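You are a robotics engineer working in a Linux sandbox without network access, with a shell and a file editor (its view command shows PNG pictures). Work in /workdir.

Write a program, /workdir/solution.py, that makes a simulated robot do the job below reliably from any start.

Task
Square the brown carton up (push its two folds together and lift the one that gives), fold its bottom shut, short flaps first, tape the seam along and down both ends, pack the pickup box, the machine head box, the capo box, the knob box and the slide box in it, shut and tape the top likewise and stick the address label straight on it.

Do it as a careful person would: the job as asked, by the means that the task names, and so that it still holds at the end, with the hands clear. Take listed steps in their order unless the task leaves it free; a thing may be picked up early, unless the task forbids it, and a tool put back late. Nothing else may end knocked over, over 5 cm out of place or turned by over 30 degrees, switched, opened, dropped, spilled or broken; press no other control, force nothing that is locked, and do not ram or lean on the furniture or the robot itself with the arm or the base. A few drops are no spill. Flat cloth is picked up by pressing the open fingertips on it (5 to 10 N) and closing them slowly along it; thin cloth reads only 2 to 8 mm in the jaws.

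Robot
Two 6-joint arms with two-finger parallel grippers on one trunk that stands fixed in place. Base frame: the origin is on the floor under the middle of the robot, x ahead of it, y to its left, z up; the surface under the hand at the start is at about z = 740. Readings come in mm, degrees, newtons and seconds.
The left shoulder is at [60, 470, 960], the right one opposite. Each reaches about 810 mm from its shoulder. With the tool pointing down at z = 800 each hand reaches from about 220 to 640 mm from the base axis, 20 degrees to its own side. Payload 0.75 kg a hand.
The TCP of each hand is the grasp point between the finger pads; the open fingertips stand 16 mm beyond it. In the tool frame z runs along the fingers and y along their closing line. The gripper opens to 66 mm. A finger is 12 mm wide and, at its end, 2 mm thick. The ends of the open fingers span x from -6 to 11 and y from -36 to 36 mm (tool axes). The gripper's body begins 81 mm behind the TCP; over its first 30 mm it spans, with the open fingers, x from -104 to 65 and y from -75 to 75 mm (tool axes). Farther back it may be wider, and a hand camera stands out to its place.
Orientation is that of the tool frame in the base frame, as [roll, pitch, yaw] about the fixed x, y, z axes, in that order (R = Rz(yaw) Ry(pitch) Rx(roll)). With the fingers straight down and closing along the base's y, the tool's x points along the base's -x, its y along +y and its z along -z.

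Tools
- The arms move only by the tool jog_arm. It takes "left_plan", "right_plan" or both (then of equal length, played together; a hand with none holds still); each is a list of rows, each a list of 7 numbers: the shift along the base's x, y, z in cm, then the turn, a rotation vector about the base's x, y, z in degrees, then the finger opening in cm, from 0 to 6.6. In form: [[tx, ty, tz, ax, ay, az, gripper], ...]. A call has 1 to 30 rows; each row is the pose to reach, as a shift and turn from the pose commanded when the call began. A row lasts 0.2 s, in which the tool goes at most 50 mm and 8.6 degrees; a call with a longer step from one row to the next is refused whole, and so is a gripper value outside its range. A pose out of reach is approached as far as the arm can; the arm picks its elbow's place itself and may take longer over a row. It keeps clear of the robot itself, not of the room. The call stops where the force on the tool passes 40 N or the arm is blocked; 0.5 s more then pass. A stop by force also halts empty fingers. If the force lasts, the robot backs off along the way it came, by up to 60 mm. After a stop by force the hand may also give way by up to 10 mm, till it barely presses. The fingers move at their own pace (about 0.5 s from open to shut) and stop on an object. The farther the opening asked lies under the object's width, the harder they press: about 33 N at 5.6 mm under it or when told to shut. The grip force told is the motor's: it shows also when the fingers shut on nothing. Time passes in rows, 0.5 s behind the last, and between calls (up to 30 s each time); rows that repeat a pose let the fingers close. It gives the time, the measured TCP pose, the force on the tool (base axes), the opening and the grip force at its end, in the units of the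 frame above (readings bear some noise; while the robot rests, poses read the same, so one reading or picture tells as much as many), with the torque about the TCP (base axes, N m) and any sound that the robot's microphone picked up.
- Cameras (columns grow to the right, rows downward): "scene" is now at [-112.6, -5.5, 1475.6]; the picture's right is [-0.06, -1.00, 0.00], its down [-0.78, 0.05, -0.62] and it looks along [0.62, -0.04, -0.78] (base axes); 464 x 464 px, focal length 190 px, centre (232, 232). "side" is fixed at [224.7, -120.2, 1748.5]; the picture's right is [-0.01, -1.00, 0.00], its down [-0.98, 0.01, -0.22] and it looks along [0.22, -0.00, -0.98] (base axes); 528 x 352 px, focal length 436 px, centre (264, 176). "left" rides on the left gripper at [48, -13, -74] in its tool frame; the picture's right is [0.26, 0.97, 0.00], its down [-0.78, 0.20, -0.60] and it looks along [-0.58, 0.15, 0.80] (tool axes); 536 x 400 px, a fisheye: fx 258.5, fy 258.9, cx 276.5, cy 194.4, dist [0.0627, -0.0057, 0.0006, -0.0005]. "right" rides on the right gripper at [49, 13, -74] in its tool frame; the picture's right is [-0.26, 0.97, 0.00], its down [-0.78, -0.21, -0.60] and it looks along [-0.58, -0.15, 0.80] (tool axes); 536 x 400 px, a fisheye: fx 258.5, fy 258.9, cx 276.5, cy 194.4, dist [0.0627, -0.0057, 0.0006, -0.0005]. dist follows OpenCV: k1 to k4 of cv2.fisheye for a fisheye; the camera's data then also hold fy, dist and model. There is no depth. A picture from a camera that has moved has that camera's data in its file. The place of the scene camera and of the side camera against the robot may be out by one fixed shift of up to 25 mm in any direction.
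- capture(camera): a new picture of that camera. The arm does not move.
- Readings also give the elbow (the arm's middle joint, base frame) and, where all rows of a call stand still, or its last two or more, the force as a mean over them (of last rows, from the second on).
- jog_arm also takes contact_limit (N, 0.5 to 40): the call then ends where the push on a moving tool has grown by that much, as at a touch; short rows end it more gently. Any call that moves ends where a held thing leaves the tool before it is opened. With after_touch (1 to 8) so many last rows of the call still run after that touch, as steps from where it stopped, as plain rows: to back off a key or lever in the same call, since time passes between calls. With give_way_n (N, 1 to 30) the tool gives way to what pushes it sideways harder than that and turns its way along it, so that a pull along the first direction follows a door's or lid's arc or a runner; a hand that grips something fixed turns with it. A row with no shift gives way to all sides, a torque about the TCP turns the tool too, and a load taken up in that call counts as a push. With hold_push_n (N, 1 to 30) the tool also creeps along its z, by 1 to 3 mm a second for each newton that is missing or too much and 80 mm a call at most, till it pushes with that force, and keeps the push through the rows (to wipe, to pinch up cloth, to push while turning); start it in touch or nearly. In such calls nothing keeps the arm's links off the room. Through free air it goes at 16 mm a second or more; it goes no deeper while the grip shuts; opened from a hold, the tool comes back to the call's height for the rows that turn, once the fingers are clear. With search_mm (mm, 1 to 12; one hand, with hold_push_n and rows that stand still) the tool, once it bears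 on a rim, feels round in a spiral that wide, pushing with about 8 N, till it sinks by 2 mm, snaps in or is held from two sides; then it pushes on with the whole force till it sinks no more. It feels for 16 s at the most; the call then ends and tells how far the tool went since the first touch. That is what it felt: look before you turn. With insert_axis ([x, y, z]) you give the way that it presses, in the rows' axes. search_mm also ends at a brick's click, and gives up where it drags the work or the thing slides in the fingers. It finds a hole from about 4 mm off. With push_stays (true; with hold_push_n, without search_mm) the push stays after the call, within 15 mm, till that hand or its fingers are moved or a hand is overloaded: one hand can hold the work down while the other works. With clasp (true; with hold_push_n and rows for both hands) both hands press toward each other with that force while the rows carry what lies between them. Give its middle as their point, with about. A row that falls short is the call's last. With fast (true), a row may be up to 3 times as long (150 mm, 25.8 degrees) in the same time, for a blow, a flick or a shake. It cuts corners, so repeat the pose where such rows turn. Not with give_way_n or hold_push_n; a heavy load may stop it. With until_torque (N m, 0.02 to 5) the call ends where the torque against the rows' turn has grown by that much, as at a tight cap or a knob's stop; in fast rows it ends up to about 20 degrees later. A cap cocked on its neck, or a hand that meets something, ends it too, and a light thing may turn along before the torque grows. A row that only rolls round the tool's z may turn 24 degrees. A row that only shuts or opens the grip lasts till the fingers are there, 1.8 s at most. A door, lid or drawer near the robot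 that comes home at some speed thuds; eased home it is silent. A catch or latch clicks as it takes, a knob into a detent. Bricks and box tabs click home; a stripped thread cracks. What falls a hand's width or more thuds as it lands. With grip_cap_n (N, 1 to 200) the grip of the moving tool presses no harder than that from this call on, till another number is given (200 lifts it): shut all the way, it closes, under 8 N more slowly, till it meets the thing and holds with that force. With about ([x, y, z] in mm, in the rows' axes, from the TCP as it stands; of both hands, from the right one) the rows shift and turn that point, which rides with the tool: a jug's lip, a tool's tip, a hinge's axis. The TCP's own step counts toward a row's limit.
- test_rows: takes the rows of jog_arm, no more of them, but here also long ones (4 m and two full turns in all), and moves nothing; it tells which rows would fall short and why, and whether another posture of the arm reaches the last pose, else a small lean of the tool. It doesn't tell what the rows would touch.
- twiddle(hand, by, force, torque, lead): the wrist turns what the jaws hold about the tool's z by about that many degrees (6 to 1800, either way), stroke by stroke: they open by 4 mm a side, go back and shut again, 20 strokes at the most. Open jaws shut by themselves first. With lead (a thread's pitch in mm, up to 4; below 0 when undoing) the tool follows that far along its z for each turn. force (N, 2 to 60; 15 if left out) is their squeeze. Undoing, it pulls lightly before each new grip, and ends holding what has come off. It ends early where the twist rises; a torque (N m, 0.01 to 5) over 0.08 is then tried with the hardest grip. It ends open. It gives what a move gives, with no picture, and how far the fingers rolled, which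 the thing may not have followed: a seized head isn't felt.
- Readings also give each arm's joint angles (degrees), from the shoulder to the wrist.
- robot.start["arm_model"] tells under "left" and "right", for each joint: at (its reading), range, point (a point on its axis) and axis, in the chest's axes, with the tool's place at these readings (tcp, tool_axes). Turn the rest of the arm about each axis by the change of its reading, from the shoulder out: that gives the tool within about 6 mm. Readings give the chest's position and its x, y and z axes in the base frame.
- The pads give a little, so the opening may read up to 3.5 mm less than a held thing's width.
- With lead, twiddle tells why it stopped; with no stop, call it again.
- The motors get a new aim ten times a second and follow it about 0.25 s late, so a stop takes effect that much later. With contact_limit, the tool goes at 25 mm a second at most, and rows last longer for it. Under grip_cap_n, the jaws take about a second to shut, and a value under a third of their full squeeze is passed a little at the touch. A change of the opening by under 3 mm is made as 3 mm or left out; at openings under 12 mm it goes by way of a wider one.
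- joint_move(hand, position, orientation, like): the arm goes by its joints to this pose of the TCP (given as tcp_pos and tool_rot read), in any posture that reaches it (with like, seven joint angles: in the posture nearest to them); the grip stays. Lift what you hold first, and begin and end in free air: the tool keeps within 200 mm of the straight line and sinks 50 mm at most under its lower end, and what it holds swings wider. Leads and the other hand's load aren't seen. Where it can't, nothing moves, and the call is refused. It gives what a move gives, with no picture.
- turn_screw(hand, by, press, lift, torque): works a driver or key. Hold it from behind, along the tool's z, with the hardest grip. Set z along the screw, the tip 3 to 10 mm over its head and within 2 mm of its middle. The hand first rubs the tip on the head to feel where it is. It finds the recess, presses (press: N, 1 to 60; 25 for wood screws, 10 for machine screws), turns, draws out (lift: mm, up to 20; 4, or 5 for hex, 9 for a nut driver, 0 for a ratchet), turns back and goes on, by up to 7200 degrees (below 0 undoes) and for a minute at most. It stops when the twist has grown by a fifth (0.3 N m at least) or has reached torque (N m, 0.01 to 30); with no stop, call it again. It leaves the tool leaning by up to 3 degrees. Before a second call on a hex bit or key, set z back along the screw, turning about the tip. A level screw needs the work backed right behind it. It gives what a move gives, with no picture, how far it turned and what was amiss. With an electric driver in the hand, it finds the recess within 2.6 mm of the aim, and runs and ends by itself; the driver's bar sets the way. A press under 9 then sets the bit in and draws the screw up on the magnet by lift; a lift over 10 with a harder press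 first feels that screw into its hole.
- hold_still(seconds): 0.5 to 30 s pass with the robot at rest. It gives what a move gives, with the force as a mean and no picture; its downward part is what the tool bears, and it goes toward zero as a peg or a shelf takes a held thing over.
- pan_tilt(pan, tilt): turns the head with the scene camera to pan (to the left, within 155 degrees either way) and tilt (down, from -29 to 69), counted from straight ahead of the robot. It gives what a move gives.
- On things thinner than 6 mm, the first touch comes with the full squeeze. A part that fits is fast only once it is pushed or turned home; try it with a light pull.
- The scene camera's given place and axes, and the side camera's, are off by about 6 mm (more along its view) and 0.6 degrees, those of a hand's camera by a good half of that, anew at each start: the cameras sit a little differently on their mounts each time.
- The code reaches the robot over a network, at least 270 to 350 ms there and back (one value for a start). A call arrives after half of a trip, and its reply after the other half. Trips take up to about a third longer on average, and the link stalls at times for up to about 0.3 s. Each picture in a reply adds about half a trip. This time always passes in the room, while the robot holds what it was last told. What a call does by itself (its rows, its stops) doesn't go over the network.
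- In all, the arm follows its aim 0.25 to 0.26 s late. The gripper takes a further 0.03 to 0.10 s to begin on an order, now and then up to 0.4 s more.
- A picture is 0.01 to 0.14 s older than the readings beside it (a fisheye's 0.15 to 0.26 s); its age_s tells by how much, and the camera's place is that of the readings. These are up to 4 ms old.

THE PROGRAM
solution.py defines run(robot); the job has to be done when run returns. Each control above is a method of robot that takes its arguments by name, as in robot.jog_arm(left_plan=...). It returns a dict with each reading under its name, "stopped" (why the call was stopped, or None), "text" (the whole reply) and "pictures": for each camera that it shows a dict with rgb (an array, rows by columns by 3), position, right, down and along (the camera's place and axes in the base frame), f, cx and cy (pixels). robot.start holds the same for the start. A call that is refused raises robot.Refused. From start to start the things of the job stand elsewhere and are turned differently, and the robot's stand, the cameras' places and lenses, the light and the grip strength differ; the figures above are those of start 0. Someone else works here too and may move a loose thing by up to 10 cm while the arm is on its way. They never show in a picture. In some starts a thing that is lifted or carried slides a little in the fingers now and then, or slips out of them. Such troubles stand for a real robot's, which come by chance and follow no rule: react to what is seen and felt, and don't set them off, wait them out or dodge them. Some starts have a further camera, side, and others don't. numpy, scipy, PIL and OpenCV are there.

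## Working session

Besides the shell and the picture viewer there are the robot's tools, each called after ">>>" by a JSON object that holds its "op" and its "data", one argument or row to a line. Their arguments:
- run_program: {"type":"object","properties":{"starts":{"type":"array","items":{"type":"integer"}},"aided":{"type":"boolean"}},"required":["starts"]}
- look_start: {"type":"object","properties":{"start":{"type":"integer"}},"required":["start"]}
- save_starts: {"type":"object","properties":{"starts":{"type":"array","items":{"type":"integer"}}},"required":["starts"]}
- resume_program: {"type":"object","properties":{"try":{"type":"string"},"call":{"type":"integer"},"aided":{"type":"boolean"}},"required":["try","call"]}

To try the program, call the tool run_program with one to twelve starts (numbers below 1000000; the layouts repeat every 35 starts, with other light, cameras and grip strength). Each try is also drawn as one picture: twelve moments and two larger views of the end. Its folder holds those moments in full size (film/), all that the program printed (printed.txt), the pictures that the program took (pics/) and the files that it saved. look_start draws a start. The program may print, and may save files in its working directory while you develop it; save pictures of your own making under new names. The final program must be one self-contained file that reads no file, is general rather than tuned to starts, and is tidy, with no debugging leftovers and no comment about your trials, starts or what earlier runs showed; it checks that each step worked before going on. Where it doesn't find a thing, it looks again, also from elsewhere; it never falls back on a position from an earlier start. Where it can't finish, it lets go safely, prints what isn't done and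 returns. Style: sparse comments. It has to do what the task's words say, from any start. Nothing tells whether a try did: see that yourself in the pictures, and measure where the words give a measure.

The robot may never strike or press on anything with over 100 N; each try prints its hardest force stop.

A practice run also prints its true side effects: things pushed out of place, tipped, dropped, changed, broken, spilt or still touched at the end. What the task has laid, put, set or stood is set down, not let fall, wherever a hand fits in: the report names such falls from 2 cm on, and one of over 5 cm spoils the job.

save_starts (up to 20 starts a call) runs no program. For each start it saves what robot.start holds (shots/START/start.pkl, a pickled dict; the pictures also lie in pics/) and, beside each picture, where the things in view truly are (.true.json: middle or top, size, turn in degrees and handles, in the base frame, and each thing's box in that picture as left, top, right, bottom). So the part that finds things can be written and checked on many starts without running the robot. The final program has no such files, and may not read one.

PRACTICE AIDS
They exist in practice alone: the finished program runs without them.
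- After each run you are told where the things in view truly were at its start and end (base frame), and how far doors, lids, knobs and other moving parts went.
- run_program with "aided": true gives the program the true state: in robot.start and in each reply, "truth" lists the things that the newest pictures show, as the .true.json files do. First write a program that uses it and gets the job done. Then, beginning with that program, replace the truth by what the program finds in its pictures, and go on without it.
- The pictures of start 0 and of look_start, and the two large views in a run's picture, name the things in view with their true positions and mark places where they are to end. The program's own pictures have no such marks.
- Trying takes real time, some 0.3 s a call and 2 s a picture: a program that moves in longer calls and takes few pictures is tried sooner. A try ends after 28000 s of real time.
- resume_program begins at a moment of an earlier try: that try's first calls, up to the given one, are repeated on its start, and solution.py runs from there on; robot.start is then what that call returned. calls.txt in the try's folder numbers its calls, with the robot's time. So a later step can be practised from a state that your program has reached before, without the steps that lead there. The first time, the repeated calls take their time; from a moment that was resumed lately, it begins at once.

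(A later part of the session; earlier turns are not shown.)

View /workdir/runs/106_start3/film.png

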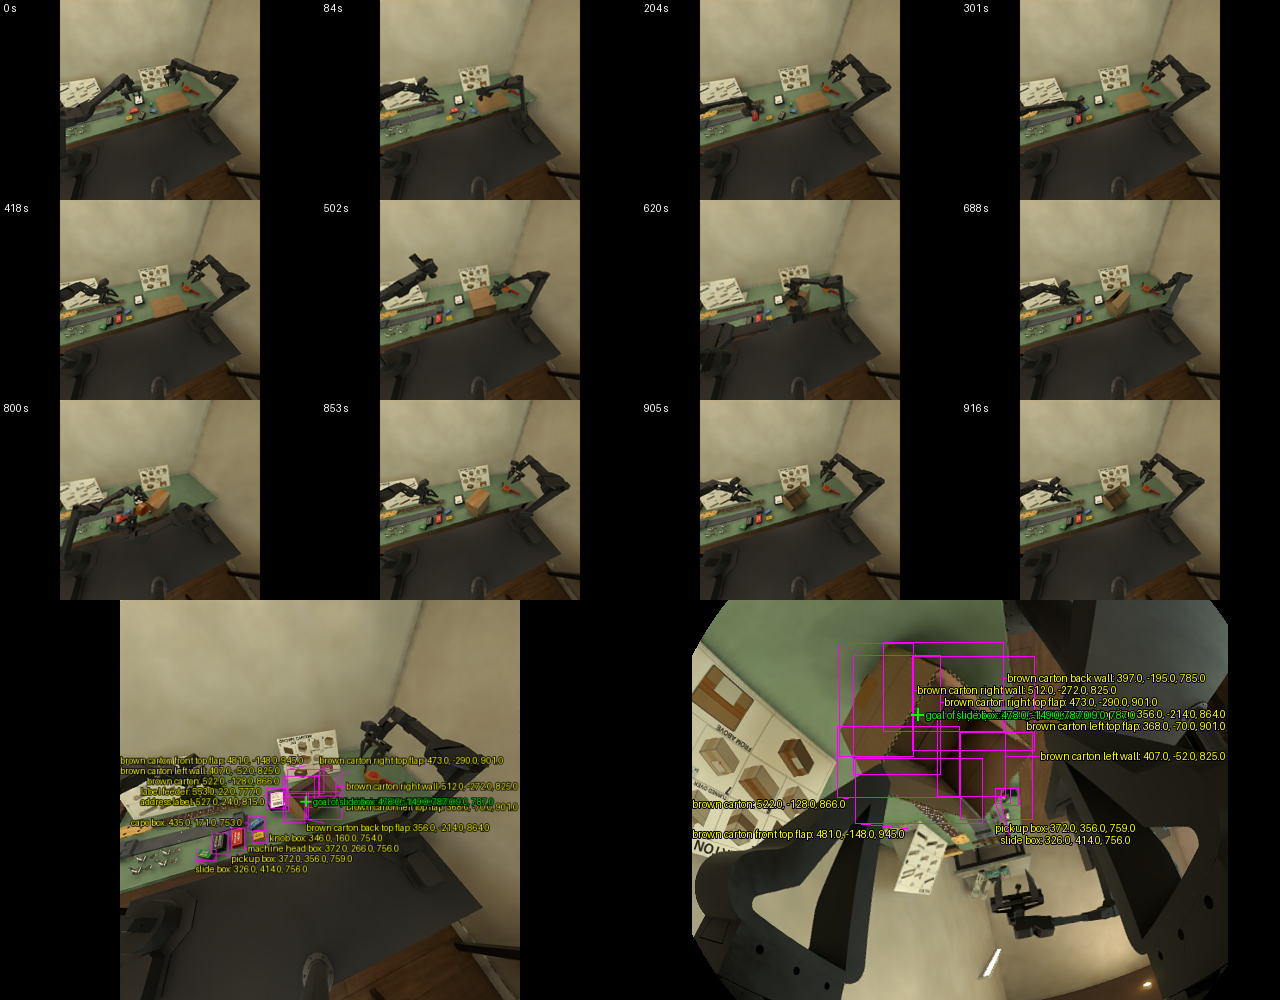

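```bash
cd /workdir; cat /tmp/f; grep -n "=====" runs/106_start3/log.txt; awk '/===== 5/,0' runs/106_start3/log.txt | /tmp/f 200 | tail -70
```

```text
#!/bin/bash
grep -vE "see (pickup|machine|capo|knob|slide)|begin aim|alt|in the way" | cut -c1-${1:-215} | sed -E 's/ (btf|ltf|ftf|rtf|rbf|fbf|bbf|lbf)=-?0(\.[01])?\b//g; s/  +/ /g; s/ 740\. ?\]/]/; s/ tilt0//'
1:===== 0 find the things t 0.0 call 0
8:===== 1 make room t 131.7 call 52
130:===== 2 square the carton up t 417.8 call 230
175:===== 3 stand it bottom up t 546.7 call 298
195:===== 4 fold the bottom shut t 582.3 call 316
224:===== 5 tape the bottom t 665.6 call 353
277:===== 6 turn it on its side t 850.4 call 449
 see gun #356 30/1 [ 530.6 -680.7 769. ] 25 
begin fetch_gun right 3.4 [4] 252 [-46.6 29.4 99.5 63.5 53.9 69.5]
 see gun #363 113/3 [ 531.4 -681.8 769. ] 25 err[4.4 0.2 0. ] 0.3 
 see gun #369 105/2 [ 530.9 -681.7 769. ] 25 err[3.9 0.3 0. ] 0.4 
gun gripped #371 r e[ 1.6 -0.9 0.5] F[-3.7 -0.6 2.7] w22 | C[321, -228, 871] yaw-54 tilt90 bbf=45.5 fbf=52.9 lbf=88.8 lw=87.6 
hoisted #373 r e[-0.5 -0.9 -2.2] F[ 0.5 0.7 -7.7] w22 | C[321, -228, 871] yaw-54 tilt90 bbf=45.5 fbf=52.9 lbf=88.8 lw=87.6 
begin start_tape right 2.2 [0] 1 [ -3.6 7.5 74.8 38.9 74.2 -36.3]
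 see gun #378 207/69 [ 544.1 -381.7 1083.8] 135 err[ 5.1 -1.7 -3.2] 2.3 [5.3 1.6]
begin start_tape right 0.0 [0] 1 [ -4.7 6.1 77.5 40.9 72.8 -38.5]
 see gun #383 206/68 [ 542.3 -385.3 1084.6] 127 err[ 4.3 -1.3 -3.4] 1.3 [1.6 0.5]
 see carton #383 125/10 [ 392.3 -183.7 922. ] -53 S skew 87(87.6) flaps [90. 82. 53. 35.]([88.8, 88.7, 52.9, 45.5]) err[ 2.9 -0.4] 0.6
begin start_tape left 2.1 [6] 18 [ 68.1 39.7 49.9 -20.9 41.4 23. ]
span #388 l e[ 6.1 -0.9 34.3] F[ 2.8 -0.9 15.3] w66 | C[321, -228, 871] yaw-54 tilt90 bbf=90 fbf=89.8 lbf=89.7 lw=87.6 rbf=89.7 
 see carton #392 92/4 [ 391.6 -182.9 922. ] -54 S skew 88(87.6) flaps [90. 89. 89. 90.]([89.7, 89.7, 90.0, 90.0]) err[ 2.7 -0.3] 0.4
TEXT 396 heard: rip
tape #396 r e[12.7 -3.2 -1.3] F[ 6.3 -0.3 -7.7] w23 roller[119.7 -3.3 -39.8] 1rip | C[321, -228, 871] yaw-54 tilt90 bbf=90.3 fbf=90.3 lbf=90 lw=87.6 rbf=90 
tape #397 r e[11.9 -4.1 -1.3] F[ 7.5 0.2 -8.3] w23 roller[119.1 -4.1 -10.9] 2rip | C[321, -228, 871] yaw-54 tilt90 bbf=90.3 fbf=90.3 lbf=90 lw=87.6 rbf=90 
tape #398 r e[ 2.4 -1.4 1. ] F[-2.1 -4. -5.9] w23 roller[121.2 -1.6 3.8] 2rip | C[321, -228, 871] yaw-54 tilt90 bbf=90.3 fbf=90.3 lbf=90 lw=87.6 rbf=90 
tape #399 r e[ 0.4 -1.2 -0.5] F[-3. -3.5 -7.4] w22 roller[124.5 -1.9 13.4] 2rip | C[321, -228, 871] yaw-54 tilt90 bbf=90.3 fbf=90.3 lbf=90 lw=87.6 rbf=90 
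tape #400 r e[ 0.1 -1.2 -0.9] F[ 0.7 0.8 -7.1] w22 roller[120.9 -1.6 21.2] 2rip | C[321, -228, 871] yaw-54 tilt90 bbf=90.3 fbf=90.3 lbf=90 lw=87.6 rbf=90 
tape #401 r e[ 0.9 -0.3 -0.9] F[ 3.9 5.1 -1.6] w22 roller[112.2 -0.4 19.9] 2rip | C[321, -228, 871] yaw-54 tilt90 bbf=90.3 fbf=90.3 lbf=90 lw=87.6 rbf=90 
tape #402 r e[-0.6 -0.4 10.2] F[4.1 3.4 4. ] w22 roller[104.4 5.2 13.9] 3rip | C[321, -228, 871] yaw-54 tilt90 bbf=90.3 fbf=90.3 lbf=90 lw=87.6 rbf=90 
TEXT 403 heard: rip, rip
tape #403 r e[ 2. -1.5 9.5] F[3.4 3.7 4.4] w22 roller[31.4 4. 13.8] 5rip | C[321, -228, 871] yaw-54 tilt90 bbf=90.3 fbf=90.3 lbf=90 lw=87.6 rbf=90 
begin run_tape left 4.4 [26] 108 [ 44.6 49.5 45.2 -127.1 -73.2 95.2]
 see carton #410 104/5 [ 392.5 -183. 922. ] -54 S skew 88(87.6) flaps [90. 89. 88. 90.]([90.0, 90.0, 90.3, 90.2]) err[ 4.1 -1.1] 0.2
begin run_tape left 2.6 [26] 108 [ 44.5 49.9 44.3 -127.2 -73.6 95.5]
steady #414 l e[ 4.8 -2.1 25.6] F[ 4.3 0.7 15.5] w22 | C[321, -228, 871] yaw-54 tilt90 bbf=90.2 btf=1.8 fbf=90.3 lbf=90 lw=87.6 
TEXT 415 heard: rip, rip, rip
tape #416 r e[ 3.6 -0.8 11. ] F[ 2. -4.4 1.1] w22 roller[-36.3 5.1 14.3] 8rip | C[321, -228, 871] yaw-54 tilt90 bbf=90.2 btf=1.8 fbf=90.3 lbf=90 lw=87.6 
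tape #417 r e[3.7 1.8 9.4] F[ 4.8 -2.4 -0.9] w22 roller[-95. 5.1 13.3] 11rip | C[321, -228, 871] yaw-54 tilt90 bbf=90.3 btf=1.8 fbf=90.3 lbf=90 lw=87.6 
tape #418 r e[2.7 1.6 8.1] F[ 6.8 -3.4 -0.8] w22 roller[-118.6 2.9 12.1] 12rip | C[321, -228, 871] yaw-54 tilt90 bbf=90.3 btf=1.8 fbf=90.3 lbf=90 lw=87.6 
tape #419 r e[0.6 0.7 1.6] F[ 7.5 -3. -5.2] w22 roller[-142.9 1.2 0.4] 12rip | C[321, -228, 871] yaw-54 tilt90 bbf=90.3 btf=1.8 fbf=90.3 lbf=90 lw=87.6 
tape #420 r e[-1.5 -1.2 0.9] F[-1.2 -0.4 -1.6] w22 roller[-135.7 0.4 -3.4] 12rip | C[321, -228, 871] yaw-54 tilt90 bbf=90.3 btf=1.8 fbf=90.3 lbf=90 lw=87.6 
tape #421 r e[-6.1 -2.7 2.5] F[-13.1 5.4 -3.8] w22 roller[-132.3 0.7 -4.7] 13rip | C[321, -228, 871] yaw-54 tilt90 bbf=90.3 btf=1.8 fbf=90.3 lbf=90 lw=87.6 
tape #422 r e[-8. -3.5 1. ] F[-12.6 4.1 -5.2] w23 roller[-125.2 0.6 -10.6] 14rip | C[321, -228, 871] yaw-54 tilt90 bbf=90.3 btf=1.8 fbf=90.2 lbf=90 lw=87.6 
tape #423 r e[-8. -3.5 1.2] F[-13. 3.9 -3.7] w23 roller[-124.9 0.6 -10.4] 14rip | C[321, -228, 871] yaw-54 tilt90 bbf=90.3 btf=1.8 fbf=90.2 lbf=90 lw=87.6 
tape #424 r e[-7.7 -3.9 0.9] F[-6.1 1. -2.1] w23 roller[-123.8 0.5 -26.4] 1rip | C[321, -228, 871] yaw-54 tilt90 bbf=90.3 btf=1.8 fbf=90.2 lbf=90 lw=87.6 
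tape #425 r e[-6.4 -2.3 0.4] F[-6.9 0.9 -1.5] w23 roller[-119.2 0.4 -46.5] 1rip | C[329, -232, 871] yaw-51 tilt90 bbf=90.3 btf=1.5 fbf=90.2 lbf=90 lw=87.6 
tape #426 r e[ 0.5 -0.1 -0.5] F[ 7. -4.5 -4.2] w23 roller[-151.9 -0.5 -43.6] 1rip | C[329, -232, 871] yaw-51 tilt90 bbf=90.3 btf=1.5 fbf=90.2 lbf=90 lw=87.6 
tape #427 r e[ 0. -0.2 -1. ] F[-6.1 3.8 -1.6] w23 roller[-184.4 -0.1 -2.7] 1rip | C[329, -232, 871] yaw-51 tilt90 bbf=90.3 btf=1.5 fbf=90.2 lbf=90 lw=87.6 
TEXT 428 heard: snap
tape #428 r e[-0.8 1. 0.6] F[-1.3 0.4 -6.6] w22 roller[-191.6 2.2 85.8] 1rip snap | C[329, -232, 871] yaw-51 tilt90 bbf=90.3 btf=1.5 fbf=90.2 lbf=90 lw=87.6 
begin return_gun right 2.3 [4] 7 [-37. 23.9 70.9 -13.7 87. 95.5]
 see gun #436 92/21 [ 409.9 -763.5 939.7] 46 err[ 2.9 2.5 -1.3] -1.4 [8.6 2.7]
begin return_gun right 1.9 [3] 7 [-37.3 23.8 70.6 -9.7 94.6 118.8]
gun down #441 r e[ 2.3 -0.4 6.2] F[-5.9 -1.6 5.4] w22 | C[329, -232, 871] yaw-51 tilt90 bbf=90.3 fbf=90.2 lbf=90 lw=87.6 
 see carton #449 163/6 [ 397.9 -184.5 922. ] -51 S skew 88(87.6) flaps [90. 87. 86. 84.]([90.0, 90.0, 90.2, 90.3]) err[ 2.7 -0.8] 0.0
TAPE [0.83, 0.84, 0.76, 0.63, 0.52, 0.39, 0.94] [90. 86.7 85.8 83.9]
CHECKPOINT 6 449
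===== 6 turn it on its side t 850.4 call 449
 see carton #453 163/6 [ 398. -184.4 922. ] -51 S skew 88(87.6) flaps [90. 87. 86. 85.]([90.0, 90.0, 90.2, 90.3]) err[ 2.8 -0.7] -0.1
begin clasp left 5.4 [10] 20 [ 80.9 35. 79.9 -58.4 53.8 -40.1]
begin clasp right 2.0 [12] 20 [ -6.6 35.3 103.6 83.2 82. -124.6]
clasp0 #459 l e[-2.3 -0.6 -1.2] F[-11.1 3. 1.9] w0 r e[5.3 1.3 0.1] F[ 7.5 2.8 -0.1] w0 | C[330, -233, 872] yaw-51 tilt90 bbf=90.3 fbf=90.2 lbf=90 lw=87.6 rbf=90 
clasp1 #460 l e[-3.2 -2. -1.3] F[-14.6 2.6 3.9] w0 r e[9.2 2.3 1.1] F[9.7 4.4 0.3] w0 | C[331, -235, 872] yaw-50 tilt90 bbf=90.2 fbf=90.2 lbf=89.9 lw=87.6 rbf=90 
clasp2 #461 l e[-2.3 0.9 1.1] F[-15.4 0.7 4.1] w0 r e[11.4 -2.9 0.5] F[ 3.5 -7.2 3. ] w0 | C[476, -150, 901] yaw-66 tilt141 bbf=90.2 fbf=90.2 lbf=89.9 lw=87.6 rbf=89.9 
clasp3 #462 l e[-1.6 1.8 1. ] F[-14.8 1.1 4.8] w0 r e[12. -1.9 0.7] F[ 8.5 -0.4 3.5] w0 | C[479, -149, 899] yaw-66 tilt140 bbf=90.2 fbf=90.2 lbf=89.9 lw=87.6 rbf=89.9 
eased #463 l e[ 0.1 0.6 -0.6] F[-3.9 -1.1 0.4] w0 r e[ 0.6 0.1 -0.5] F[ 0.2 0.5 -3.2] w0 | C[480, -149, 899] yaw-66 tilt140 bbf=90.1 fbf=90.2 lbf=89.9 lw=87.6 rbf=89.9 
let go #464 l e[-0.7 0.2 0.5] F[ 5.7 0.1 -2.4] w0 r e[0.4 0.8 1.1] F[-0.5 0.4 -3.4] w0 | C[522, -128, 866] yaw-65 tilt120.8 lbf=89.8 lw=87.6 rbf=89.9 
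 see carton #470 69/174 [ 475.9 -160.3] -66 L skew 88(87.6) flaps [ 1. 3. 52. -8.]([0.0, -0.0, 0.7, 0.8]) err[37.8 7.3] -1.0
MISHAP the carton isn't to be seen
 see carton #476 111/109 [ 441.8 -171.7 922. ] -66 S skew 94(87.6) flaps [87. 89. 71. 44.]([None, None, None, None]) err[-33.5 -28.5] -0.9
MISHAP the carton isn't to be seen
 see carton #480 108/108 [ 442.2 -171.8 922. ] -66 S skew 95(87.6) flaps [89. 78. 71. 44.]([None, None, None, None]) err[-33. -28.9] -1.0
MISHAP the carton isn't to be seen
 see carton #484 109/108 [ 442.6 -171.5 922. ] -66 S skew 95(87.6) flaps [89. 87. 69. 44.]([None, None, None, None]) err[-32.7 -28.4] -0.7
MISHAP the carton isn't to be seen
 see carton #488 97/135 [ 441.8 -172. 922. ] -66 S skew 94(87.6) flaps [84. 84. 64. 56.]([None, None, None, None]) err[-34. -27.6] -1.1
MISHAP the carton isn't to be seen
```

```bash
cd /workdir; for s in 0 2 3 4 6 7 8 13 14 17 26; do echo "--- $s"; grep -E "^site lying" runs/106_start$s/log.txt; awk '/===== 6/,/===== 7/' runs/106_start$s/log.txt | grep -E "^clasp[0-3]|let go" | /tmp/f 170 | sed -E 's/ (bbf|fbf|lbf|rbf|lw)=[0-9.]+//g' | head -6; done
```

```text
--- 0
site lying 19 [ 437. -170.  740.] -66 73
clasp0 #584 l e[-2.6 -2.3 -0.2] F[-13.9 4. 3.4] w0 r e[7.5 1.2 0. ] F[10.9 3.6 0.9] w0 | C[332, -242, 872] yaw-47 tilt90 rb
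clasp1 #585 l e[-3.8 -2.5 -0.2] F[-13.6 4.3 3.7] w0 r e[9.2 0.9 0.5] F[11.5 3.7 0.1] w0 | C[332, -243, 872] yaw-47 tilt90 rb
clasp2 #586 l e[-2.5 1.9 -3.8] F[-11.1 1.5 0.6] w0 r e[ 9. -5.3 -1.4] F[ 2.6 -8.2 1.1] w0 | C[439, -167, 917] yaw-66 tilt179
clasp3 #587 l e[-1.9 2.6 -0.9] F[-16.5 2.1 5.7] w0 r e[ 9.6 -3.7 0.4] F[ 6.1 -4.5 3.5] w0 | C[439, -168, 905] yaw-66 tilt180
let go #589 l e[-1.8 0.5 -1.4] F[ 4.5 1.3 -3.3] w0 r e[-0.1 0.2 0.5] F[-1. -0.8 -2.7] w0 | C[439, -168, 905] yaw-66 tilt180 
--- 2
site lying 22 [ 452. -170.  740.] -66 58
clasp0 #421 l e[-2.4 -0.2 -1.4] F[-10.4 3.8 2.5] w0 r e[ 5. -0.4 0.1] F[ 6. 2.8 -0.2] w0 | C[318, -231, 871] yaw-51 tilt90
clasp1 #422 l e[-3.1 -1.2 -1.5] F[-13.6 3.7 3. ] w0 r e[9.2 0.7 0.9] F[8.8 2.5 0.2] w0 | C[320, -233, 872] yaw-50 tilt90 rbf
clasp2 #423 l e[-3.4 1. -4.3] F[-12.5 1.5 0.3] w0 r e[ 8.1 -3.5 -1.9] F[ 2. -6.7 0.1] w0 | C[449, -166, 917] yaw-66 tilt178
clasp3 #424 l e[-2.3 2.3 -3.2] F[-13.6 1.8 4. ] w0 r e[ 9. -4. -0.1] F[ 8.3 -0.2 3.2] w0 | C[447, -167, 905] yaw-67 tilt180
let go #426 l e[-1. -0.4 1. ] F[ 5.6 1. -2.2] w0 r e[ 1.2 -0.6 3.1] F[-0.4 -0.5 -2.6] w0 | C[447, -167, 905] yaw-67 tilt180
--- 3
site lying 20 [ 437. -170.  740.] -66 31
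clasp0 #459 l e[-2.3 -0.6 -1.2] F[-11.1 3. 1.9] w0 r e[5.3 1.3 0.1] F[ 7.5 2.8 -0.1] w0 | C[330, -233, 872] yaw-51 tilt90 rb
clasp1 #460 l e[-3.2 -2. -1.3] F[-14.6 2.6 3.9] w0 r e[9.2 2.3 1.1] F[9.7 4.4 0.3] w0 | C[331, -235, 872] yaw-50 tilt90 rbf
clasp2 #461 l e[-2.3 0.9 1.1] F[-15.4 0.7 4.1] w0 r e[11.4 -2.9 0.5] F[ 3.5 -7.2 3. ] w0 | C[476, -150, 901] yaw-66 tilt141
clasp3 #462 l e[-1.6 1.8 1. ] F[-14.8 1.1 4.8] w0 r e[12. -1.9 0.7] F[ 8.5 -0.4 3.5] w0 | C[479, -149, 899] yaw-66 tilt140
let go #464 l e[-0.7 0.2 0.5] F[ 5.7 0.1 -2.4] w0 r e[0.4 0.8 1.1] F[-0.5 0.4 -3.4] w0 | C[522, -128, 866] yaw-65 tilt120.8 rtf
--- 4
site lying 11 [ 452. -170.  740.] -66 131
clasp0 #474 l e[-3.1 -0.8 -0.9] F[-14.6 3.4 4.1] w0 r e[ 7.8 1.9 -0.6] F[ 9.3 3.2 -0.2] w0 | C[321, -229, 872] yaw-57 tilt90
clasp1 #475 l e[-3.8 -0.8 -1.1] F[-16.9 2. 4.5] w0 r e[9.4 2.4 0.3] F[11.9 2.6 0.2] w0 | C[321, -229, 872] yaw-57 tilt90 
clasp2 #476 l e[-4.1 2.2 -4.7] F[-11.8 -0.6 0.4] w0 r e[ 8.3 -2.8 -1.1] F[ 3.6 -6.4 -1. ] w0 | C[455, -164, 916] yaw-67 tilt177
clasp3 #477 l e[-2.8 2.6 -1.5] F[-17.3 -1.5 6.2] w0 r e[ 9.5 -1.8 0.5] F[8.5 0. 3.5] w0 | C[454, -166, 905] yaw-67 tilt180
let go #479 l e[-0.8 0.2 -0.8] F[ 6.4 0.6 -2.1] w0 r e[ 0.1 -0. -0.2] F[-1. 0.5 -2.6] w0 | C[454, -167, 905] yaw-67 tilt180 ftf=1.2 
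--- 6
site lying 15 [ 452. -170.  740.] -66 93
clasp0 #540 l e[-1.7 -0.1 -1.3] F[-9.4 2.8 1.5] w0 r e[2.8 0.8 0.7] F[5. 3.3 0.7] w0 | C[307, -234, 871] yaw-58 tilt90
clasp1 #541 l e[-3.2 -1.4 -1.4] F[-13.9 2.6 2.9] w0 r e[8.6 2.5 1.1] F[9.2 2.7 0.4] w0 | C[308, -237, 872] yaw-57 tilt90 rbf
clasp2 #542 l e[-2.2 1.2 -3.6] F[-12.4 -1.5 0.3] w0 r e[10.1 -3. -1.1] F[ 3.7 -6.7 0. ] w0 | C[463, -168, 913] yaw-66 tilt168
clasp3 #543 l e[-2.1 1.9 -1.4] F[-13.6 -0.6 3. ] w0 r e[10.3 -2.7 -1.6] F[10.3 1. 2.5] w0 | C[450, -175, 905] yaw-67 tilt180
let go #545 l e[-0.5 0.6 -0.4] F[ 6.1 2. -2.5] w0 r e[ 0.9 -0.4 2. ] F[-0.4 0.1 -1.9] w0 | C[450, -175, 905] yaw-67 tilt180 ftf=1.3 
--- 7
site lying 11 [ 452. -170.  740.] -66 116
clasp0 #444 l e[-3.5 -1.1 -1.7] F[-13.2 3.4 2.8] w0 r e[6.2 0.6 2. ] F[9.2 2.9 0. ] w0 | C[322, -226, 872] yaw-52 tilt90
clasp1 #445 l e[-4.4 -1.9 -1.9] F[-15.9 3.8 2.1] w0 r e[8.4 0.7 2.2] F[10.6 3.1 0. ] w0 | C[322, -227, 872] yaw-52 tilt90 rb
clasp2 #446 l e[-3. 2. -5.7] F[-14.4 -0.7 1. ] w0 r e[ 7.7 -5. -2.3] F[ 4.9 -7. 0.2] w0 | C[461, -158, 911] yaw-67 tilt172
clasp3 #447 l e[-2.3 3.3 -1.2] F[-15.2 1.1 5.6] w0 r e[ 8.9 -4.3 -0.9] F[ 7.3 -2.9 2.4] w0 | C[453, -162, 905] yaw-67 tilt180
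let go #449 l e[0.2 0.6 1.5] F[ 7.4 0. -2.7] w0 r e[-1.2 -0.2 2.5] F[-0.6 -1.4 -2.4] w0 | C[453, -162, 905] yaw-67 tilt180 ftf=1.3 rbf
--- 8
site lying 12 [ 452. -170.  740.] -66 149
clasp0 #509 l e[-2.2 0.4 -0.6] F[-9.4 3. 2.7] w0 r e[4.3 0.7 0.5] F[4.8 2.3 0. ] w0 | C[312, -225, 872] yaw-57 tilt90 r
clasp1 #510 l e[-3.6 -0.2 -1.1] F[-15. 2.7 3.7] w0 r e[8.7 2.1 1.4] F[9.8 2.5 0. ] w0 | C[314, -226, 872] yaw-57 tilt90
clasp2 #511 l e[-1.6 2.7 1.2] F[-16.5 -0.9 5.5] w0 r e[11.7 -2. 0.7] F[ 4.5 -5.8 2.9] w0 | C[497, -151, 894] yaw-66 tilt136
clasp3 #512 l e[-0.4 5.4 3.5] F[-14.9 1.2 6.2] w0 r e[12.2 -1.1 0.6] F[ 8.7 -0. 3.6] w0 | C[504, -148, 889] yaw-67 tilt133
let go #514 l e[ 0.6 0.9 -0.6] F[ 5.9 1.9 -2.6] w0 r e[ 0.8 -0.1 2.1] F[-0.3 -1.1 -2.3] w0 | C[519, -131, 792] yaw-58 tilt90 btf=1.2.7 
clasp0 #527 l e[-0.6 0.6 -0.9] F[-7.4 0.3 1.6] w0 r e[2.7 0.3 4.1] F[ 5.3 5.1 -0.2] w0 | C[521, -133, 792] yaw-58 tilt90 btf=1.2.7 ltf=3.4 rbf
--- 13
site lying 12 [ 452. -170.  740.] -66 130
clasp0 #440 l e[-2.9 -2. -1.2] F[-12. 3.9 2.7] w0 r e[6. 1.7 0.7] F[8.9 2.7 0.3] w0 | C[330, -238, 872] yaw-50 tilt90 rbf
clasp1 #441 l e[-3.5 -3.1 -1.3] F[-15.4 4.1 3.2] w0 r e[9.7 1.8 0.6] F[10.3 3.7 -0.1] w0 | C[331, -239, 872] yaw-49 tilt90 
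clasp2 #442 l e[-1.5 2.7 -4.4] F[-13. 0.8 1.8] w0 r e[10.4 -3.1 -1.7] F[ 3.1 -6.3 0.4] w0 | C[472, -163, 914] yaw-66 tilt169
clasp3 #443 l e[-0.6 2.9 -1. ] F[-14.6 1.2 3.1] w0 r e[11. -2.4 -0.7] F[ 7.5 -2.9 4.4] w0 | C[460, -170, 905] yaw-66 tilt180
let go #445 l e[-0.4 1.5 0. ] F[ 6. -0.2 -2.7] w0 r e[1.8 1.5 1.8] F[ 0.6 0.1 -2.6] w0 | C[461, -170, 905] yaw-66 tilt180 rbf
--- 14
site lying 12 [ 452. -170.  740.] -66 119
clasp0 #500 l e[-2.5 -1.4 0.4] F[-10.3 4.5 2.5] w0 r e[5.5 2.5 0.8] F[6.6 3.5 0.9] w0 | C[309, -235, 871] yaw-50 tilt90
clasp1 #501 l e[-3.4 -2.5 0.4] F[-13.5 3.2 2.7] w0 r e[9.1 3.7 1.3] F[ 8.5 3.9 -0.3] w0 | C[311, -237, 872] yaw-50 tilt90 
clasp2 #502 l e[-2.3 1.1 -1.6] F[-13.1 0.6 1.9] w0 r e[ 8.9 -3.2 -3.8] F[ 0.8 -7.4 -0.6] w0 | C[444, -173, 918] yaw-67 tilt178
clasp3 #503 l e[-1.3 2.1 -1.5] F[-12. 1.7 0.1] w0 r e[10.2 -2.5 -2. ] F[ 5.4 -1.7 2.3] w0 | C[444, -173, 905] yaw-67 tilt180
let go #505 l e[0.9 1.7 2.7] F[ 5.7 0.9 -2.2] w0 r e[1.8 0.5 2.4] F[-0.8 -1.4 -2.7] w0 | C[444, -173, 905] yaw-67 tilt180 rtf=-
--- 17
site lying 13 [ 452. -170.  740.] -66 57
clasp0 #519 l e[-2.5 -0.9 -1.3] F[-13.2 5.9 2.3] w0 r e[4.5 0.9 2.2] F[8.6 3.4 0.2] w0 | C[332, -249, 872] yaw-46 tilt90 rbf
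clasp1 #520 l e[-4. -2.1 -1.1] F[-15.5 5.2 5. ] w0 r e[8.7 1.1 3. ] F[11.9 3.2 -0.7] w0 | C[333, -250, 872] yaw-46 tilt90 
clasp2 #521 l e[-3.3 2.2 -4.5] F[-14.3 1.1 2.4] w0 r e[ 8.7 -4.4 -2. ] F[ 1.7 -8.5 0.6] w0 | C[447, -171, 917] yaw-67 tilt179
clasp3 #522 l e[-1.8 3.1 -0.1] F[-17. 2.2 6.2] w0 r e[ 9.6 -5.1 -0.9] F[ 8.5 -2.1 3.1] w0 | C[448, -173, 905] yaw-67 tilt180
let go #524 l e[-0.4 -0.5 -0. ] F[ 7.1 0.1 -2.9] w0 r e[ 0.5 -0.6 2.6] F[-1.3 -0.5 -2.7] w0 | C[448, -173, 905] yaw-67 tilt180 
--- 26
site lying 39 [ 422. -200.  740.] -66 23
clasp0 #499 l e[-3.3 -0.2 -2.9] F[-11.1 2.6 2.7] w0 r e[6.3 2.4 1.5] F[7.3 2.6 0.1] w0 | C[318, -229, 872] yaw-51 tilt90
clasp1 #500 l e[-4.5 -0.8 -2.7] F[-12.3 3.7 3.1] w0 r e[8.3 2.7 1.9] F[10. 2.3 0.8] w0 | C[318, -229, 872] yaw-51 tilt90 rb
clasp2 #501 l e[-2.6 1.6 -1. ] F[-11.7 0.5 3.6] w0 r e[ 9.3 -1.8 1.2] F[ 3.9 -4.9 2.7] w0 | C[472, -180, 896] yaw-67 tilt138
clasp3 #502 l e[-1.6 3.7 0.9] F[-11.4 2.1 5.2] w0 r e[10. -0.8 0.6] F[10.2 0.5 3.1] w0 | C[478, -177, 892] yaw-67 tilt135
let go #504 l e[-2.7 1.3 -3.6] F[ 5.1 0.6 -2.9] w0 r e[1.6 1.2 1.5] F[-0.3 -0.7 -2.6] w0 | C[495, -159, 868] yaw-63 tilt121.8 ftf=1.1 lw=
```

```bash
cd /workdir; cat dev/plans.py
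```

```text
# ---------------------------------------------------------------- plans: ways to do a move, each a list of legs

def inside(frame, plans):
    return [[[frame @ pose for pose in leg] for leg in plan] for plan in plans]


def around(pose, xs, ys, turns):
    """Places near a pose, as (cost, pose)."""
    return [(np.hypot(x, y) / 3 + abs(yaw), place(*(pose.p + V(x, y, 0)), pose.yaw + yaw)) for x, y, yaw in product(xs, ys, turns)]


def stop_plans(flat):
    """Shut fingers stand on the table against the carton's left fold."""
    def plan(y, lean, head, roll):
        at = lambda s, z, lean: resting(V(s - LONG, y, z), pointing(head, lean, roll), 0)
        return [[at(-16, 70, lean), at(-16, 14, lean)], [at(-16, -6, lean), at(7, -6, lean)], [at(4, -5, 41)],
                [at(-25, 15, 38), at(-25, 75, 38)]]
    return inside(flat, [plan(y, lean, head, roll) for y, lean in ((-8, 32), (-8, 41), (-22, 41))
                         for head in (0, 12, 24, -12, -24) for roll in (90, -90)])


def prise_plans(flat, squeeze):
    """Open fingers push the right fold in and lift it."""
    def plan(lean):
        at = lambda x, z: resting(V(x, 0, z), pointing(180, lean), 66)
        end = LONG + 2 * WIDE
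        arc = lambda skew, more: at(LONG + 2 * WIDE * cosd(skew) - more, 2 * WIDE * sind(skew) - 6)
        return [[at(end + 16, 70), at(end + 16, 14)], [at(end + 16, -4), at(end - 18, -4)],
                [at(end - squeeze + 8, 12), at(end - squeeze, 26), arc(18, squeeze), arc(30, squeeze - 12), arc(42, 20)],
                [arc(skew, 14) for skew in (56, 70, 85)], [arc(60, 0), arc(40, -10), arc(30, -40)]]
    return inside(flat, [plan(lean) for lean in (49, 45, 53)])


def cradle_plans(tube, skew):
    """Open fingers take the upper right edge, bring it upright and bear down on it."""
    def plan(head, roll):
        def at(angle, deep, down=0.0):
            R = pointing(180 + head, min(55, 90 - angle / 2), roll)
            return tip(V(LONG + 163 * cosd(angle), 0, CARD + 163 * sind(angle) - down) + R[:, 2] * deep, R)
        arc = [at(angle, 24, max(0, angle - 50) * 0.15) for angle in np.linspace(min(skew + 8, 88), 90, 5)]
        return [[at(skew, -30) + EZ * 50, at(skew, -25)], [at(skew, 15), *arc], [arc[-1] + V(6, 0, -12)],
                [arc[-1] + V(x, 0, z) for x, z in ((12, 1), (24, 13), (66, 44))]]
    return inside(tube, [plan(head, roll) for head in (0, 8, -8) for roll in (90, -90)])


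def crease_plans(tube):
    """Shut fingers fold the left short flap in, which then keeps the tube square. They slide down it, which steadies the tube."""
    def plan(head, lean):
        R = pointing(head, lean)
        at = lambda a, r=55, z=92: tip(V(-LONG + r * sind(a) - 7 * cosd(a), 4 - HIGH / 2 - r * cosd(a) - 7 * sind(a), z), R)
        fold = [at(-15), at(10), at(35), at(60, 57, 88), at(80, 62, 80), at(105, 66, 70)]
        return [[at(-25) + V(-35, 0, 60), at(-25) - EX * 15], fold, [at(80, 62, 80), at(40), at(5), at(-25) + V(-35, 0, 60)]]
    return inside(tube, [plan(head, lean) for lean in (68, 64, 60) for head in (55, 48, 63)])


def swing_way(carton, goal, swerve=np.zeros(3)):
    """The carton's middle on its way, just clear of the table, till its rim is at a goal."""
    start, end = (rim @ Pose((0, 0, -HIGH / 2)) for rim in (carton.rim, goal))
    corners = start.inv() @ carton.faces().reshape(-1, 3)
    level = lambda pose: Pose(V(*pose.p[:2], TABLE + 17 - (corners @ pose.R[2]).min()) + swerve, pose.R)
    return [start, start + EZ * 25, *(level(start.toward(end, t)) for t in (0.25, 0.5, 0.75)), end + EZ * 24, end + EZ * 10, end]


def swing_plans(carton, goal, swerve=np.zeros(3)):
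    """Pinch the carton's upper or far long flap and carry it by that."""
    start, *carry, end = swing_way(carton, goal, swerve)

    def plan(slant, side, pitch):
        hold = Pose((WIDE * cosd(carton.skew), WIDE * sind(carton.skew), HIGH / 2 + 50),
                    axes(V(-sind(slant), 0, -cosd(slant)), y=EY * side))
        grip = start @ hold.turned(-EX * pitch, hold.p)
        return [[grip @ Pose((0, 0, -62 / cosd(slant / 1.3)))], [grip], [pose @ hold for pose in carry], [end @ hold],
                [end @ (hold + EZ * 75)]]
    return [plan(slant * side, side, pitch) for pitch in (0, 10) for slant in (0, 18, 30, -16) for side in (1, -1)]


def short_flap_plans(rim, last=95):
    """The upper of two open fingers folds the left short flap."""
    def plan(lean, roll):
        at = lambda a: finger(on_flap(0, a, 66 * cosd(lean) - 1, 20, 3), pointing(0, lean, roll), EZ)
        return [[at(-20) + EZ * 70, at(-20)], [at(a) for a in (0, 20, 40, 60, 78, last)], [at(60), at(20) + V(-30, 0, 25)]]
    return inside(rim, [plan(lean, roll) for lean in (42, 38, 34) for roll in (90, -90)])


def wedge_plans(rim):
    """Open fingers fold the right short flap, then hold both down from the gap between them."""
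    def plan(head, y):
        R = pointing(head, 0)
        at = lambda a: tip(on_flap(1, a, 66, y, 3) - EX * 34, R)
        return [[at(-24) + EZ * 45, at(-24)], [at(a) for a in (0, 20, 40, 60, 75, 90)],
                [tip(V(x, y, z), R) for x, z in ((12, -11), (-14, -13), (-3, -27))]]
    return inside(rim, [plan(head, 44) for head in (90, -90)])


def near_flap_plans(rim, angle):
    """One of two open fingers folds the near long flap and bears down on it."""
    def plan(head, lean):
        at = lambda a, r, roll: finger(on_flap(2, a, r, -80), Rx(roll) @ pointing(head, lean), EY)
        fold = [at(*key) for key in ((0, 66, 0), (20, 69, 5), (40, 71, 10), (60, 71, 15), (75, 69, 20), (90, 66, 24))]
        return [[at(angle - 28, 64, 0) + V(-45, 0, 25), at(angle - 28, 64, 0)], fold + [fold[-1] - EZ * 17],
                [fold[-1] + V(0, -15, 75)]]
    return inside(rim, [plan(head, lean) for head in (0, -10, 10, -20) for lean in (45, 38, 52)])


def far_flap_plans(rim, angle):
    """Shut fingers draw the far long flap down."""
    def plan(head, lean):
        R = pointing(head, lean, head - 90)
        at = lambda a: tip(on_flap(3, a, 62, -60, 6), R)
        return [[tip(V(-30, 110 - angle, 100), R), at(angle - 30)], [at(a) for a in (0, 20, 40, 60, 75, 90)] + [at(90) - EZ * 10],
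                [at(70), at(35) + EZ * 20, tip(V(20, 70, 110), R)]]
    return inside(rim, [plan(head, lean) for head, lean in ((130, 25), (125, 30), (120, 35), (145, 25), (160, 30))])


def span_plans(rim):
    """Open fingers press both long flaps down across the seam."""
    def plan(head, lean, roll):
        at = lambda z: tip(V(-30, 0, z), pointing(head, lean, roll))
        return [[at(100), at(72)], [at(30), at(-25)], [at(45)]]
    return inside(rim, [plan(head, lean, roll) for roll in (0, 180) for lean in (45, 38, 52) for head in (0, -10, 10)])


def steady_plans(rim):
    """Fingertips bear on the carton's top beside the gun's way."""
    def plan(x, head, lean, roll):
        at = lambda z: tip(V(x, 60, z), pointing(head, lean, roll))
        return [[at(45)], [at(-10)], [at(-26)], [at(60)]]
    return inside(rim, [plan(x, head, lean, roll) for roll in (0, 180, 90, -90) for x in (-60, -30, -90)
                        for head in (-50, -35, -65) for lean in (50, 42, 57)])


def tape_plans(rim, hold):
    """The roller goes up the right end wall, along the seam and down the left one, the gun tilted as far as may be."""
    def plan(tilt):
        legs = [[(165, 45, 15), (165, -52, 15), (140, -52, 15)], [(96, -52, 15), (96, -34, 15)],
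                [(96, -5, 15), (116, 4, 15), (124, 14, 15), (121, 22, 15), (111, 21, 15), (106, 3, 15), (32, 3, 12)],
                [(-40, 3, -12), (-100, 3, -38), (-122, 3, tilt + 7), (-141, 2, tilt + 5), (-132, -1, tilt), (-122, -1, tilt)],
                [(-112, -4, tilt), (-110, -18, tilt), (-107, -38, tilt)], [(-150, -40, tilt + 5), (-180, 0, -30), (-190, 85, 0)]]
        return [[gun_at(*key) @ hold for key in leg] for leg in legs]
    return inside(rim, [plan(tilt) for tilt in (-67, -63, -58, -52)])


def clasp_way(start, end, quarter):
    """The point between the hands, as they move the carton and turn it by a quarter or not at all."""
    high = TABLE + 166
    heights = [start.p[2] + 18, high - 8, high, high, high, high - 25, end.p[2] + 15] if quarter else [start.p[2] + 8] * 7
    return [Pose(V(*(start.p + (end.p - start.p) * t)[:2], z), Rz(start.yaw + wrap(end.yaw - start.yaw) * t) @ Rx(-quarter * t))
            for t, z in zip((0, 0, 0.1, 0.3, 0.5, 0.7, 0.9, 1, 1), (start.p[2], *heights, end.p[2]))]


def clasp_plans(arm, start, end, quarter):
    """One hand's part in moving the carton between two hands that press on its end walls."""
    first, *carry, last = clasp_way(start, end, quarter)

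    def plan(slant, bias, roll):
        up = Rx(bias + quarter / 2) @ EZ
        R = axes(EX * arm.side * cosd(slant) - up * sind(slant), x=-up) @ Rz(roll)
        hand = lambda off: tip(-EX * arm.side * (LONG + 2 + off + 3 * sind(slant)), R)
        return [[first @ hand(30) + EZ * 40, first @ hand(18)], [first @ hand(-6)], [pose @ hand(-6) for pose in carry],
                [last @ hand(-6)], [last @ hand(25), last @ hand(50) + EZ * 30]]
    return [plan(slant, bias, roll) for bias in (0, 15, -15, 28, -28) for slant in ((46, 52) if quarter else (40, 32, 25))
            for roll in (90, -90)]


def spread_plans(arm, rim, angle):
    """Each hand bends one long flap outward from within."""
    k, heads, leans = (3, (0, -12, 12), (33, 38, 28)) if arm.side > 0 else (2, (90, 105, 120), (22, 30, 15))

    def plan(head, lean, roll):
        at = lambda a: tip(on_flap(k, a, 66, -20, -4), pointing(head, lean, roll))
        return [[at(angle + 13) + EZ * 60, at(angle + 13)], [at(a) for a in (-2, -16, -30, -45)], [at(-25), at(-8) + EZ * 45]]
    return inside(rim, [plan(head, lean, roll) for roll in (0, 180, 90, -90) for lean in leans for head in heads
                        if roll != 180 or k == 2])


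def drag_plans(arm, start, end, xs):
    """Fingertips press on the flat carton and take it along."""
    way = [start.toward(end, t) for t in (0.25, 0.5, 0.75, 1)]

    def plan(spot, head, lean, roll):
        R = pointing(heading((start @ spot + end @ spot) / 2 - arm.shoulder) + head, lean, roll)
        at = lambda frame, z: tip(frame @ spot + EZ * z, R)
        lag = 7 * unit(end @ spot - start @ spot + EZ * 1e-6)
        return [[at(start, 75), at(start, 13)], [at(frame, 13) + lag for frame in way], [at(end, 0), at(end, 75)]]
    return [plan(V(x, y, 9), head, lean, roll) for y in (0, 40) for x in xs
            for lean in (8, 16, 24, 33, 42, 49) for head in (0, 30, -30) for roll in (0, 180)]


def box_holds(size, packing=False):
    """Ways to take a box across its width, the plainest first, as the tool in the box's frame."""
    most = min(16, size[0] / 2 - 18)
    if packing:
        keys = [(lean, 180, -most) for lean in (0, 10, 18)]
    else:
        keys = [(lean, roll, 8 * sind(lean)) for lean in (0, 14, 28, 40) for roll in (0, 180)]
        keys += [(lean, roll, x) for lean in (0, 20) for roll in (0, 180) for x in (most, -most)]
        keys += [(40, 0, -most / 2), (45, 0, -most / 2), (45, 180, -most / 2), (50, 0, -most / 2), (48, 0, 16 - size[0] / 2)]
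    return [place(0, 0, 0, end) @ tip(V(x, 0, size[2] / 2 - 17), pointing(0, lean, roll))
            for lean, roll, x in keys for end in (0, 180)]


def rake_plans(arm, box, size, out):
    """Shut fingers hook behind a far box and draw it against a direction, best by the end that turns it toward the arm."""
    x, y, _ = box.R.T @ out

    def plan(hook, head, lean):
        R = pointing(heading(box.p - arm.shoulder) + head, lean)
        at = lambda ahead, z: tip(box @ V(*hook, size[2] / 2 + z) + out * ahead, R)
        return [[at(24, 75), at(24, 20)], [at(24, -8)], [at(-44, -8)], [at(-38, 70)]]
    hooks = [(end * np.sign(x) * (size[0] / 2 - 11), np.sign(y) * size[1] / 2) for end in (-1, 0, 1) if abs(y) > 0.5]
    hooks += [(np.sign(x) * size[0] / 2, 0)] * int(abs(x) > 0.5)
    return [plan(hook, head, lean) for hook in hooks for lean in (42, 47, 51, 35, 29, 23) for head in (0, 12, -12, 30)]


def over(tool, height, tilt):
    """A pose above another; a tilt on the way keeps the wrist from passing through its straight."""
    return tool.turned(unit(np.cross(EZ, tool.R[:, 2])) * tilt * height / 150, tool.p) + EZ * height


def hoists(gun):
    """The gun tips head down as it rises, its head just over the table, so that its weight can't turn it in the fingers.
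    A swing about the head keeps the wrist from passing through its straight."""
    head = V(152, -50, -29)
    return [[gun @ Pose(head + V(-back * draw, 0, z), Rz(swing * min(1, pitch / 22)) @ Ry(pitch)) @ Pose(-head)
             for pitch, back, z in ((0, 0, 4), (10, 0, 5), (22, 12, 5), (40, 40, 5), (60, 90, 5), (62, 110, 55))]
            for swing, draw in ((12, 1), (24, 1), (36, 1), (0, 2.2), (24, 2.2), (-12, 1), (-28, 1))]


def gun_plans(gun):
    """Where the wrist can't roll as far as the handle asks, the fingers take it askew and turn it."""
    def plans(lean, tilt, skew):
        turned, hold = gun.turned(EZ * skew, gun @ HANDLE), Pose(HANDLE, pointing(0, lean, 180))
        return [[[over(turned @ hold, z, tilt) for z in (100, 50)], [turned @ hold + EZ * 2], [pose @ hold for pose in way]]
                for way in hoists(turned)]
    return sum((plans(lean, tilt, skew) for skew in (0, 8, -8, 16) for lean in (48, 44, 53) for tilt in (0, 20, -20)), [])


def shove_plans(gun, goal):
    """Fingers take the gun's handle from above, and slide or roll it over the table."""
    points = np.vstack(gun_shape())
    way = [gun.toward(goal, t) for t in (0.25, 0.5, 0.75, 1)]
    way = [pose + EZ * (TABLE + 6 - (pose @ points)[..., 2].min()) for pose in way]
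    up = max((Rx(angle) for angle in range(0, 360, 90)), key=lambda R: (gun.R @ R)[2, 2])

    def plan(hold):
        out = way[-1] @ hold @ Pose(-EZ * 55)
        return [[gun @ hold + EZ * z for z in (110, 50)], [gun @ hold + EZ * 2], [pose @ hold for pose in way], [out, out + EZ * 70]]
    return [plan(Pose(HANDLE - EX * back, up @ pointing(0, lean, roll)))
            for back, lean in ((0, 25), (10, 0), (0, 45), (40, 0), (45, -25)) for roll in (180, 0)]


def label_holds():
    return [tip(V(17 - LABEL[0] / 2, 0, 0), pointing(0, 63, roll) @ Ry(skew))
            for skew in (0, 15, -15, 30, -30) for roll in (90, -90)]


def label_spot(rim, arm):
    """The label's place on the near long flap, turned as a hand brings it."""
    return rim @ place(0, -WIDE / 2, CARD / 2, 90 - 90 * arm.side)


def peel_plan(label, hold):
    at = lambda back, z: label @ (hold + V(-back, 0, z))
    return [[at(70, 50), at(40, 3)], [at(0, 3)], [at(10, 6), at(60, 20), at(105, 40), at(115, 130)]]


def lay_plan(spot, hold):
    """The drooping label meets the carton with its free end first."""
    at = lambda ahead, z: spot @ (hold + V(ahead, 0, z))
    return [[at(27, 110), at(27, 80)], [at(27, 64), at(18, 50), at(8, 32), at(2, 16), at(0, 6)], [at(-18, 11), at(-50, 16), at(-90, 70)]]


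def dab_plans(spot, xs):
    """Shut fingertips press the label down, a strip at a time; a wipe would drag the carton along."""
    def plan(head, lean, roll):
        at = lambda x, z: tip(V(x, 0, z), pointing(head, lean, roll))
        return [[at(xs[0] + 25, 70), at(xs[0], 25)], [at(x, z) for x in xs for z in (12, -8, 12)][:-1], [at(xs[-1], 70)]]
    return inside(spot, [plan(head, lean, roll) for head in (150, 180, 120) for lean in (30, 20, 40) for roll in (0, 90, -90)])
```

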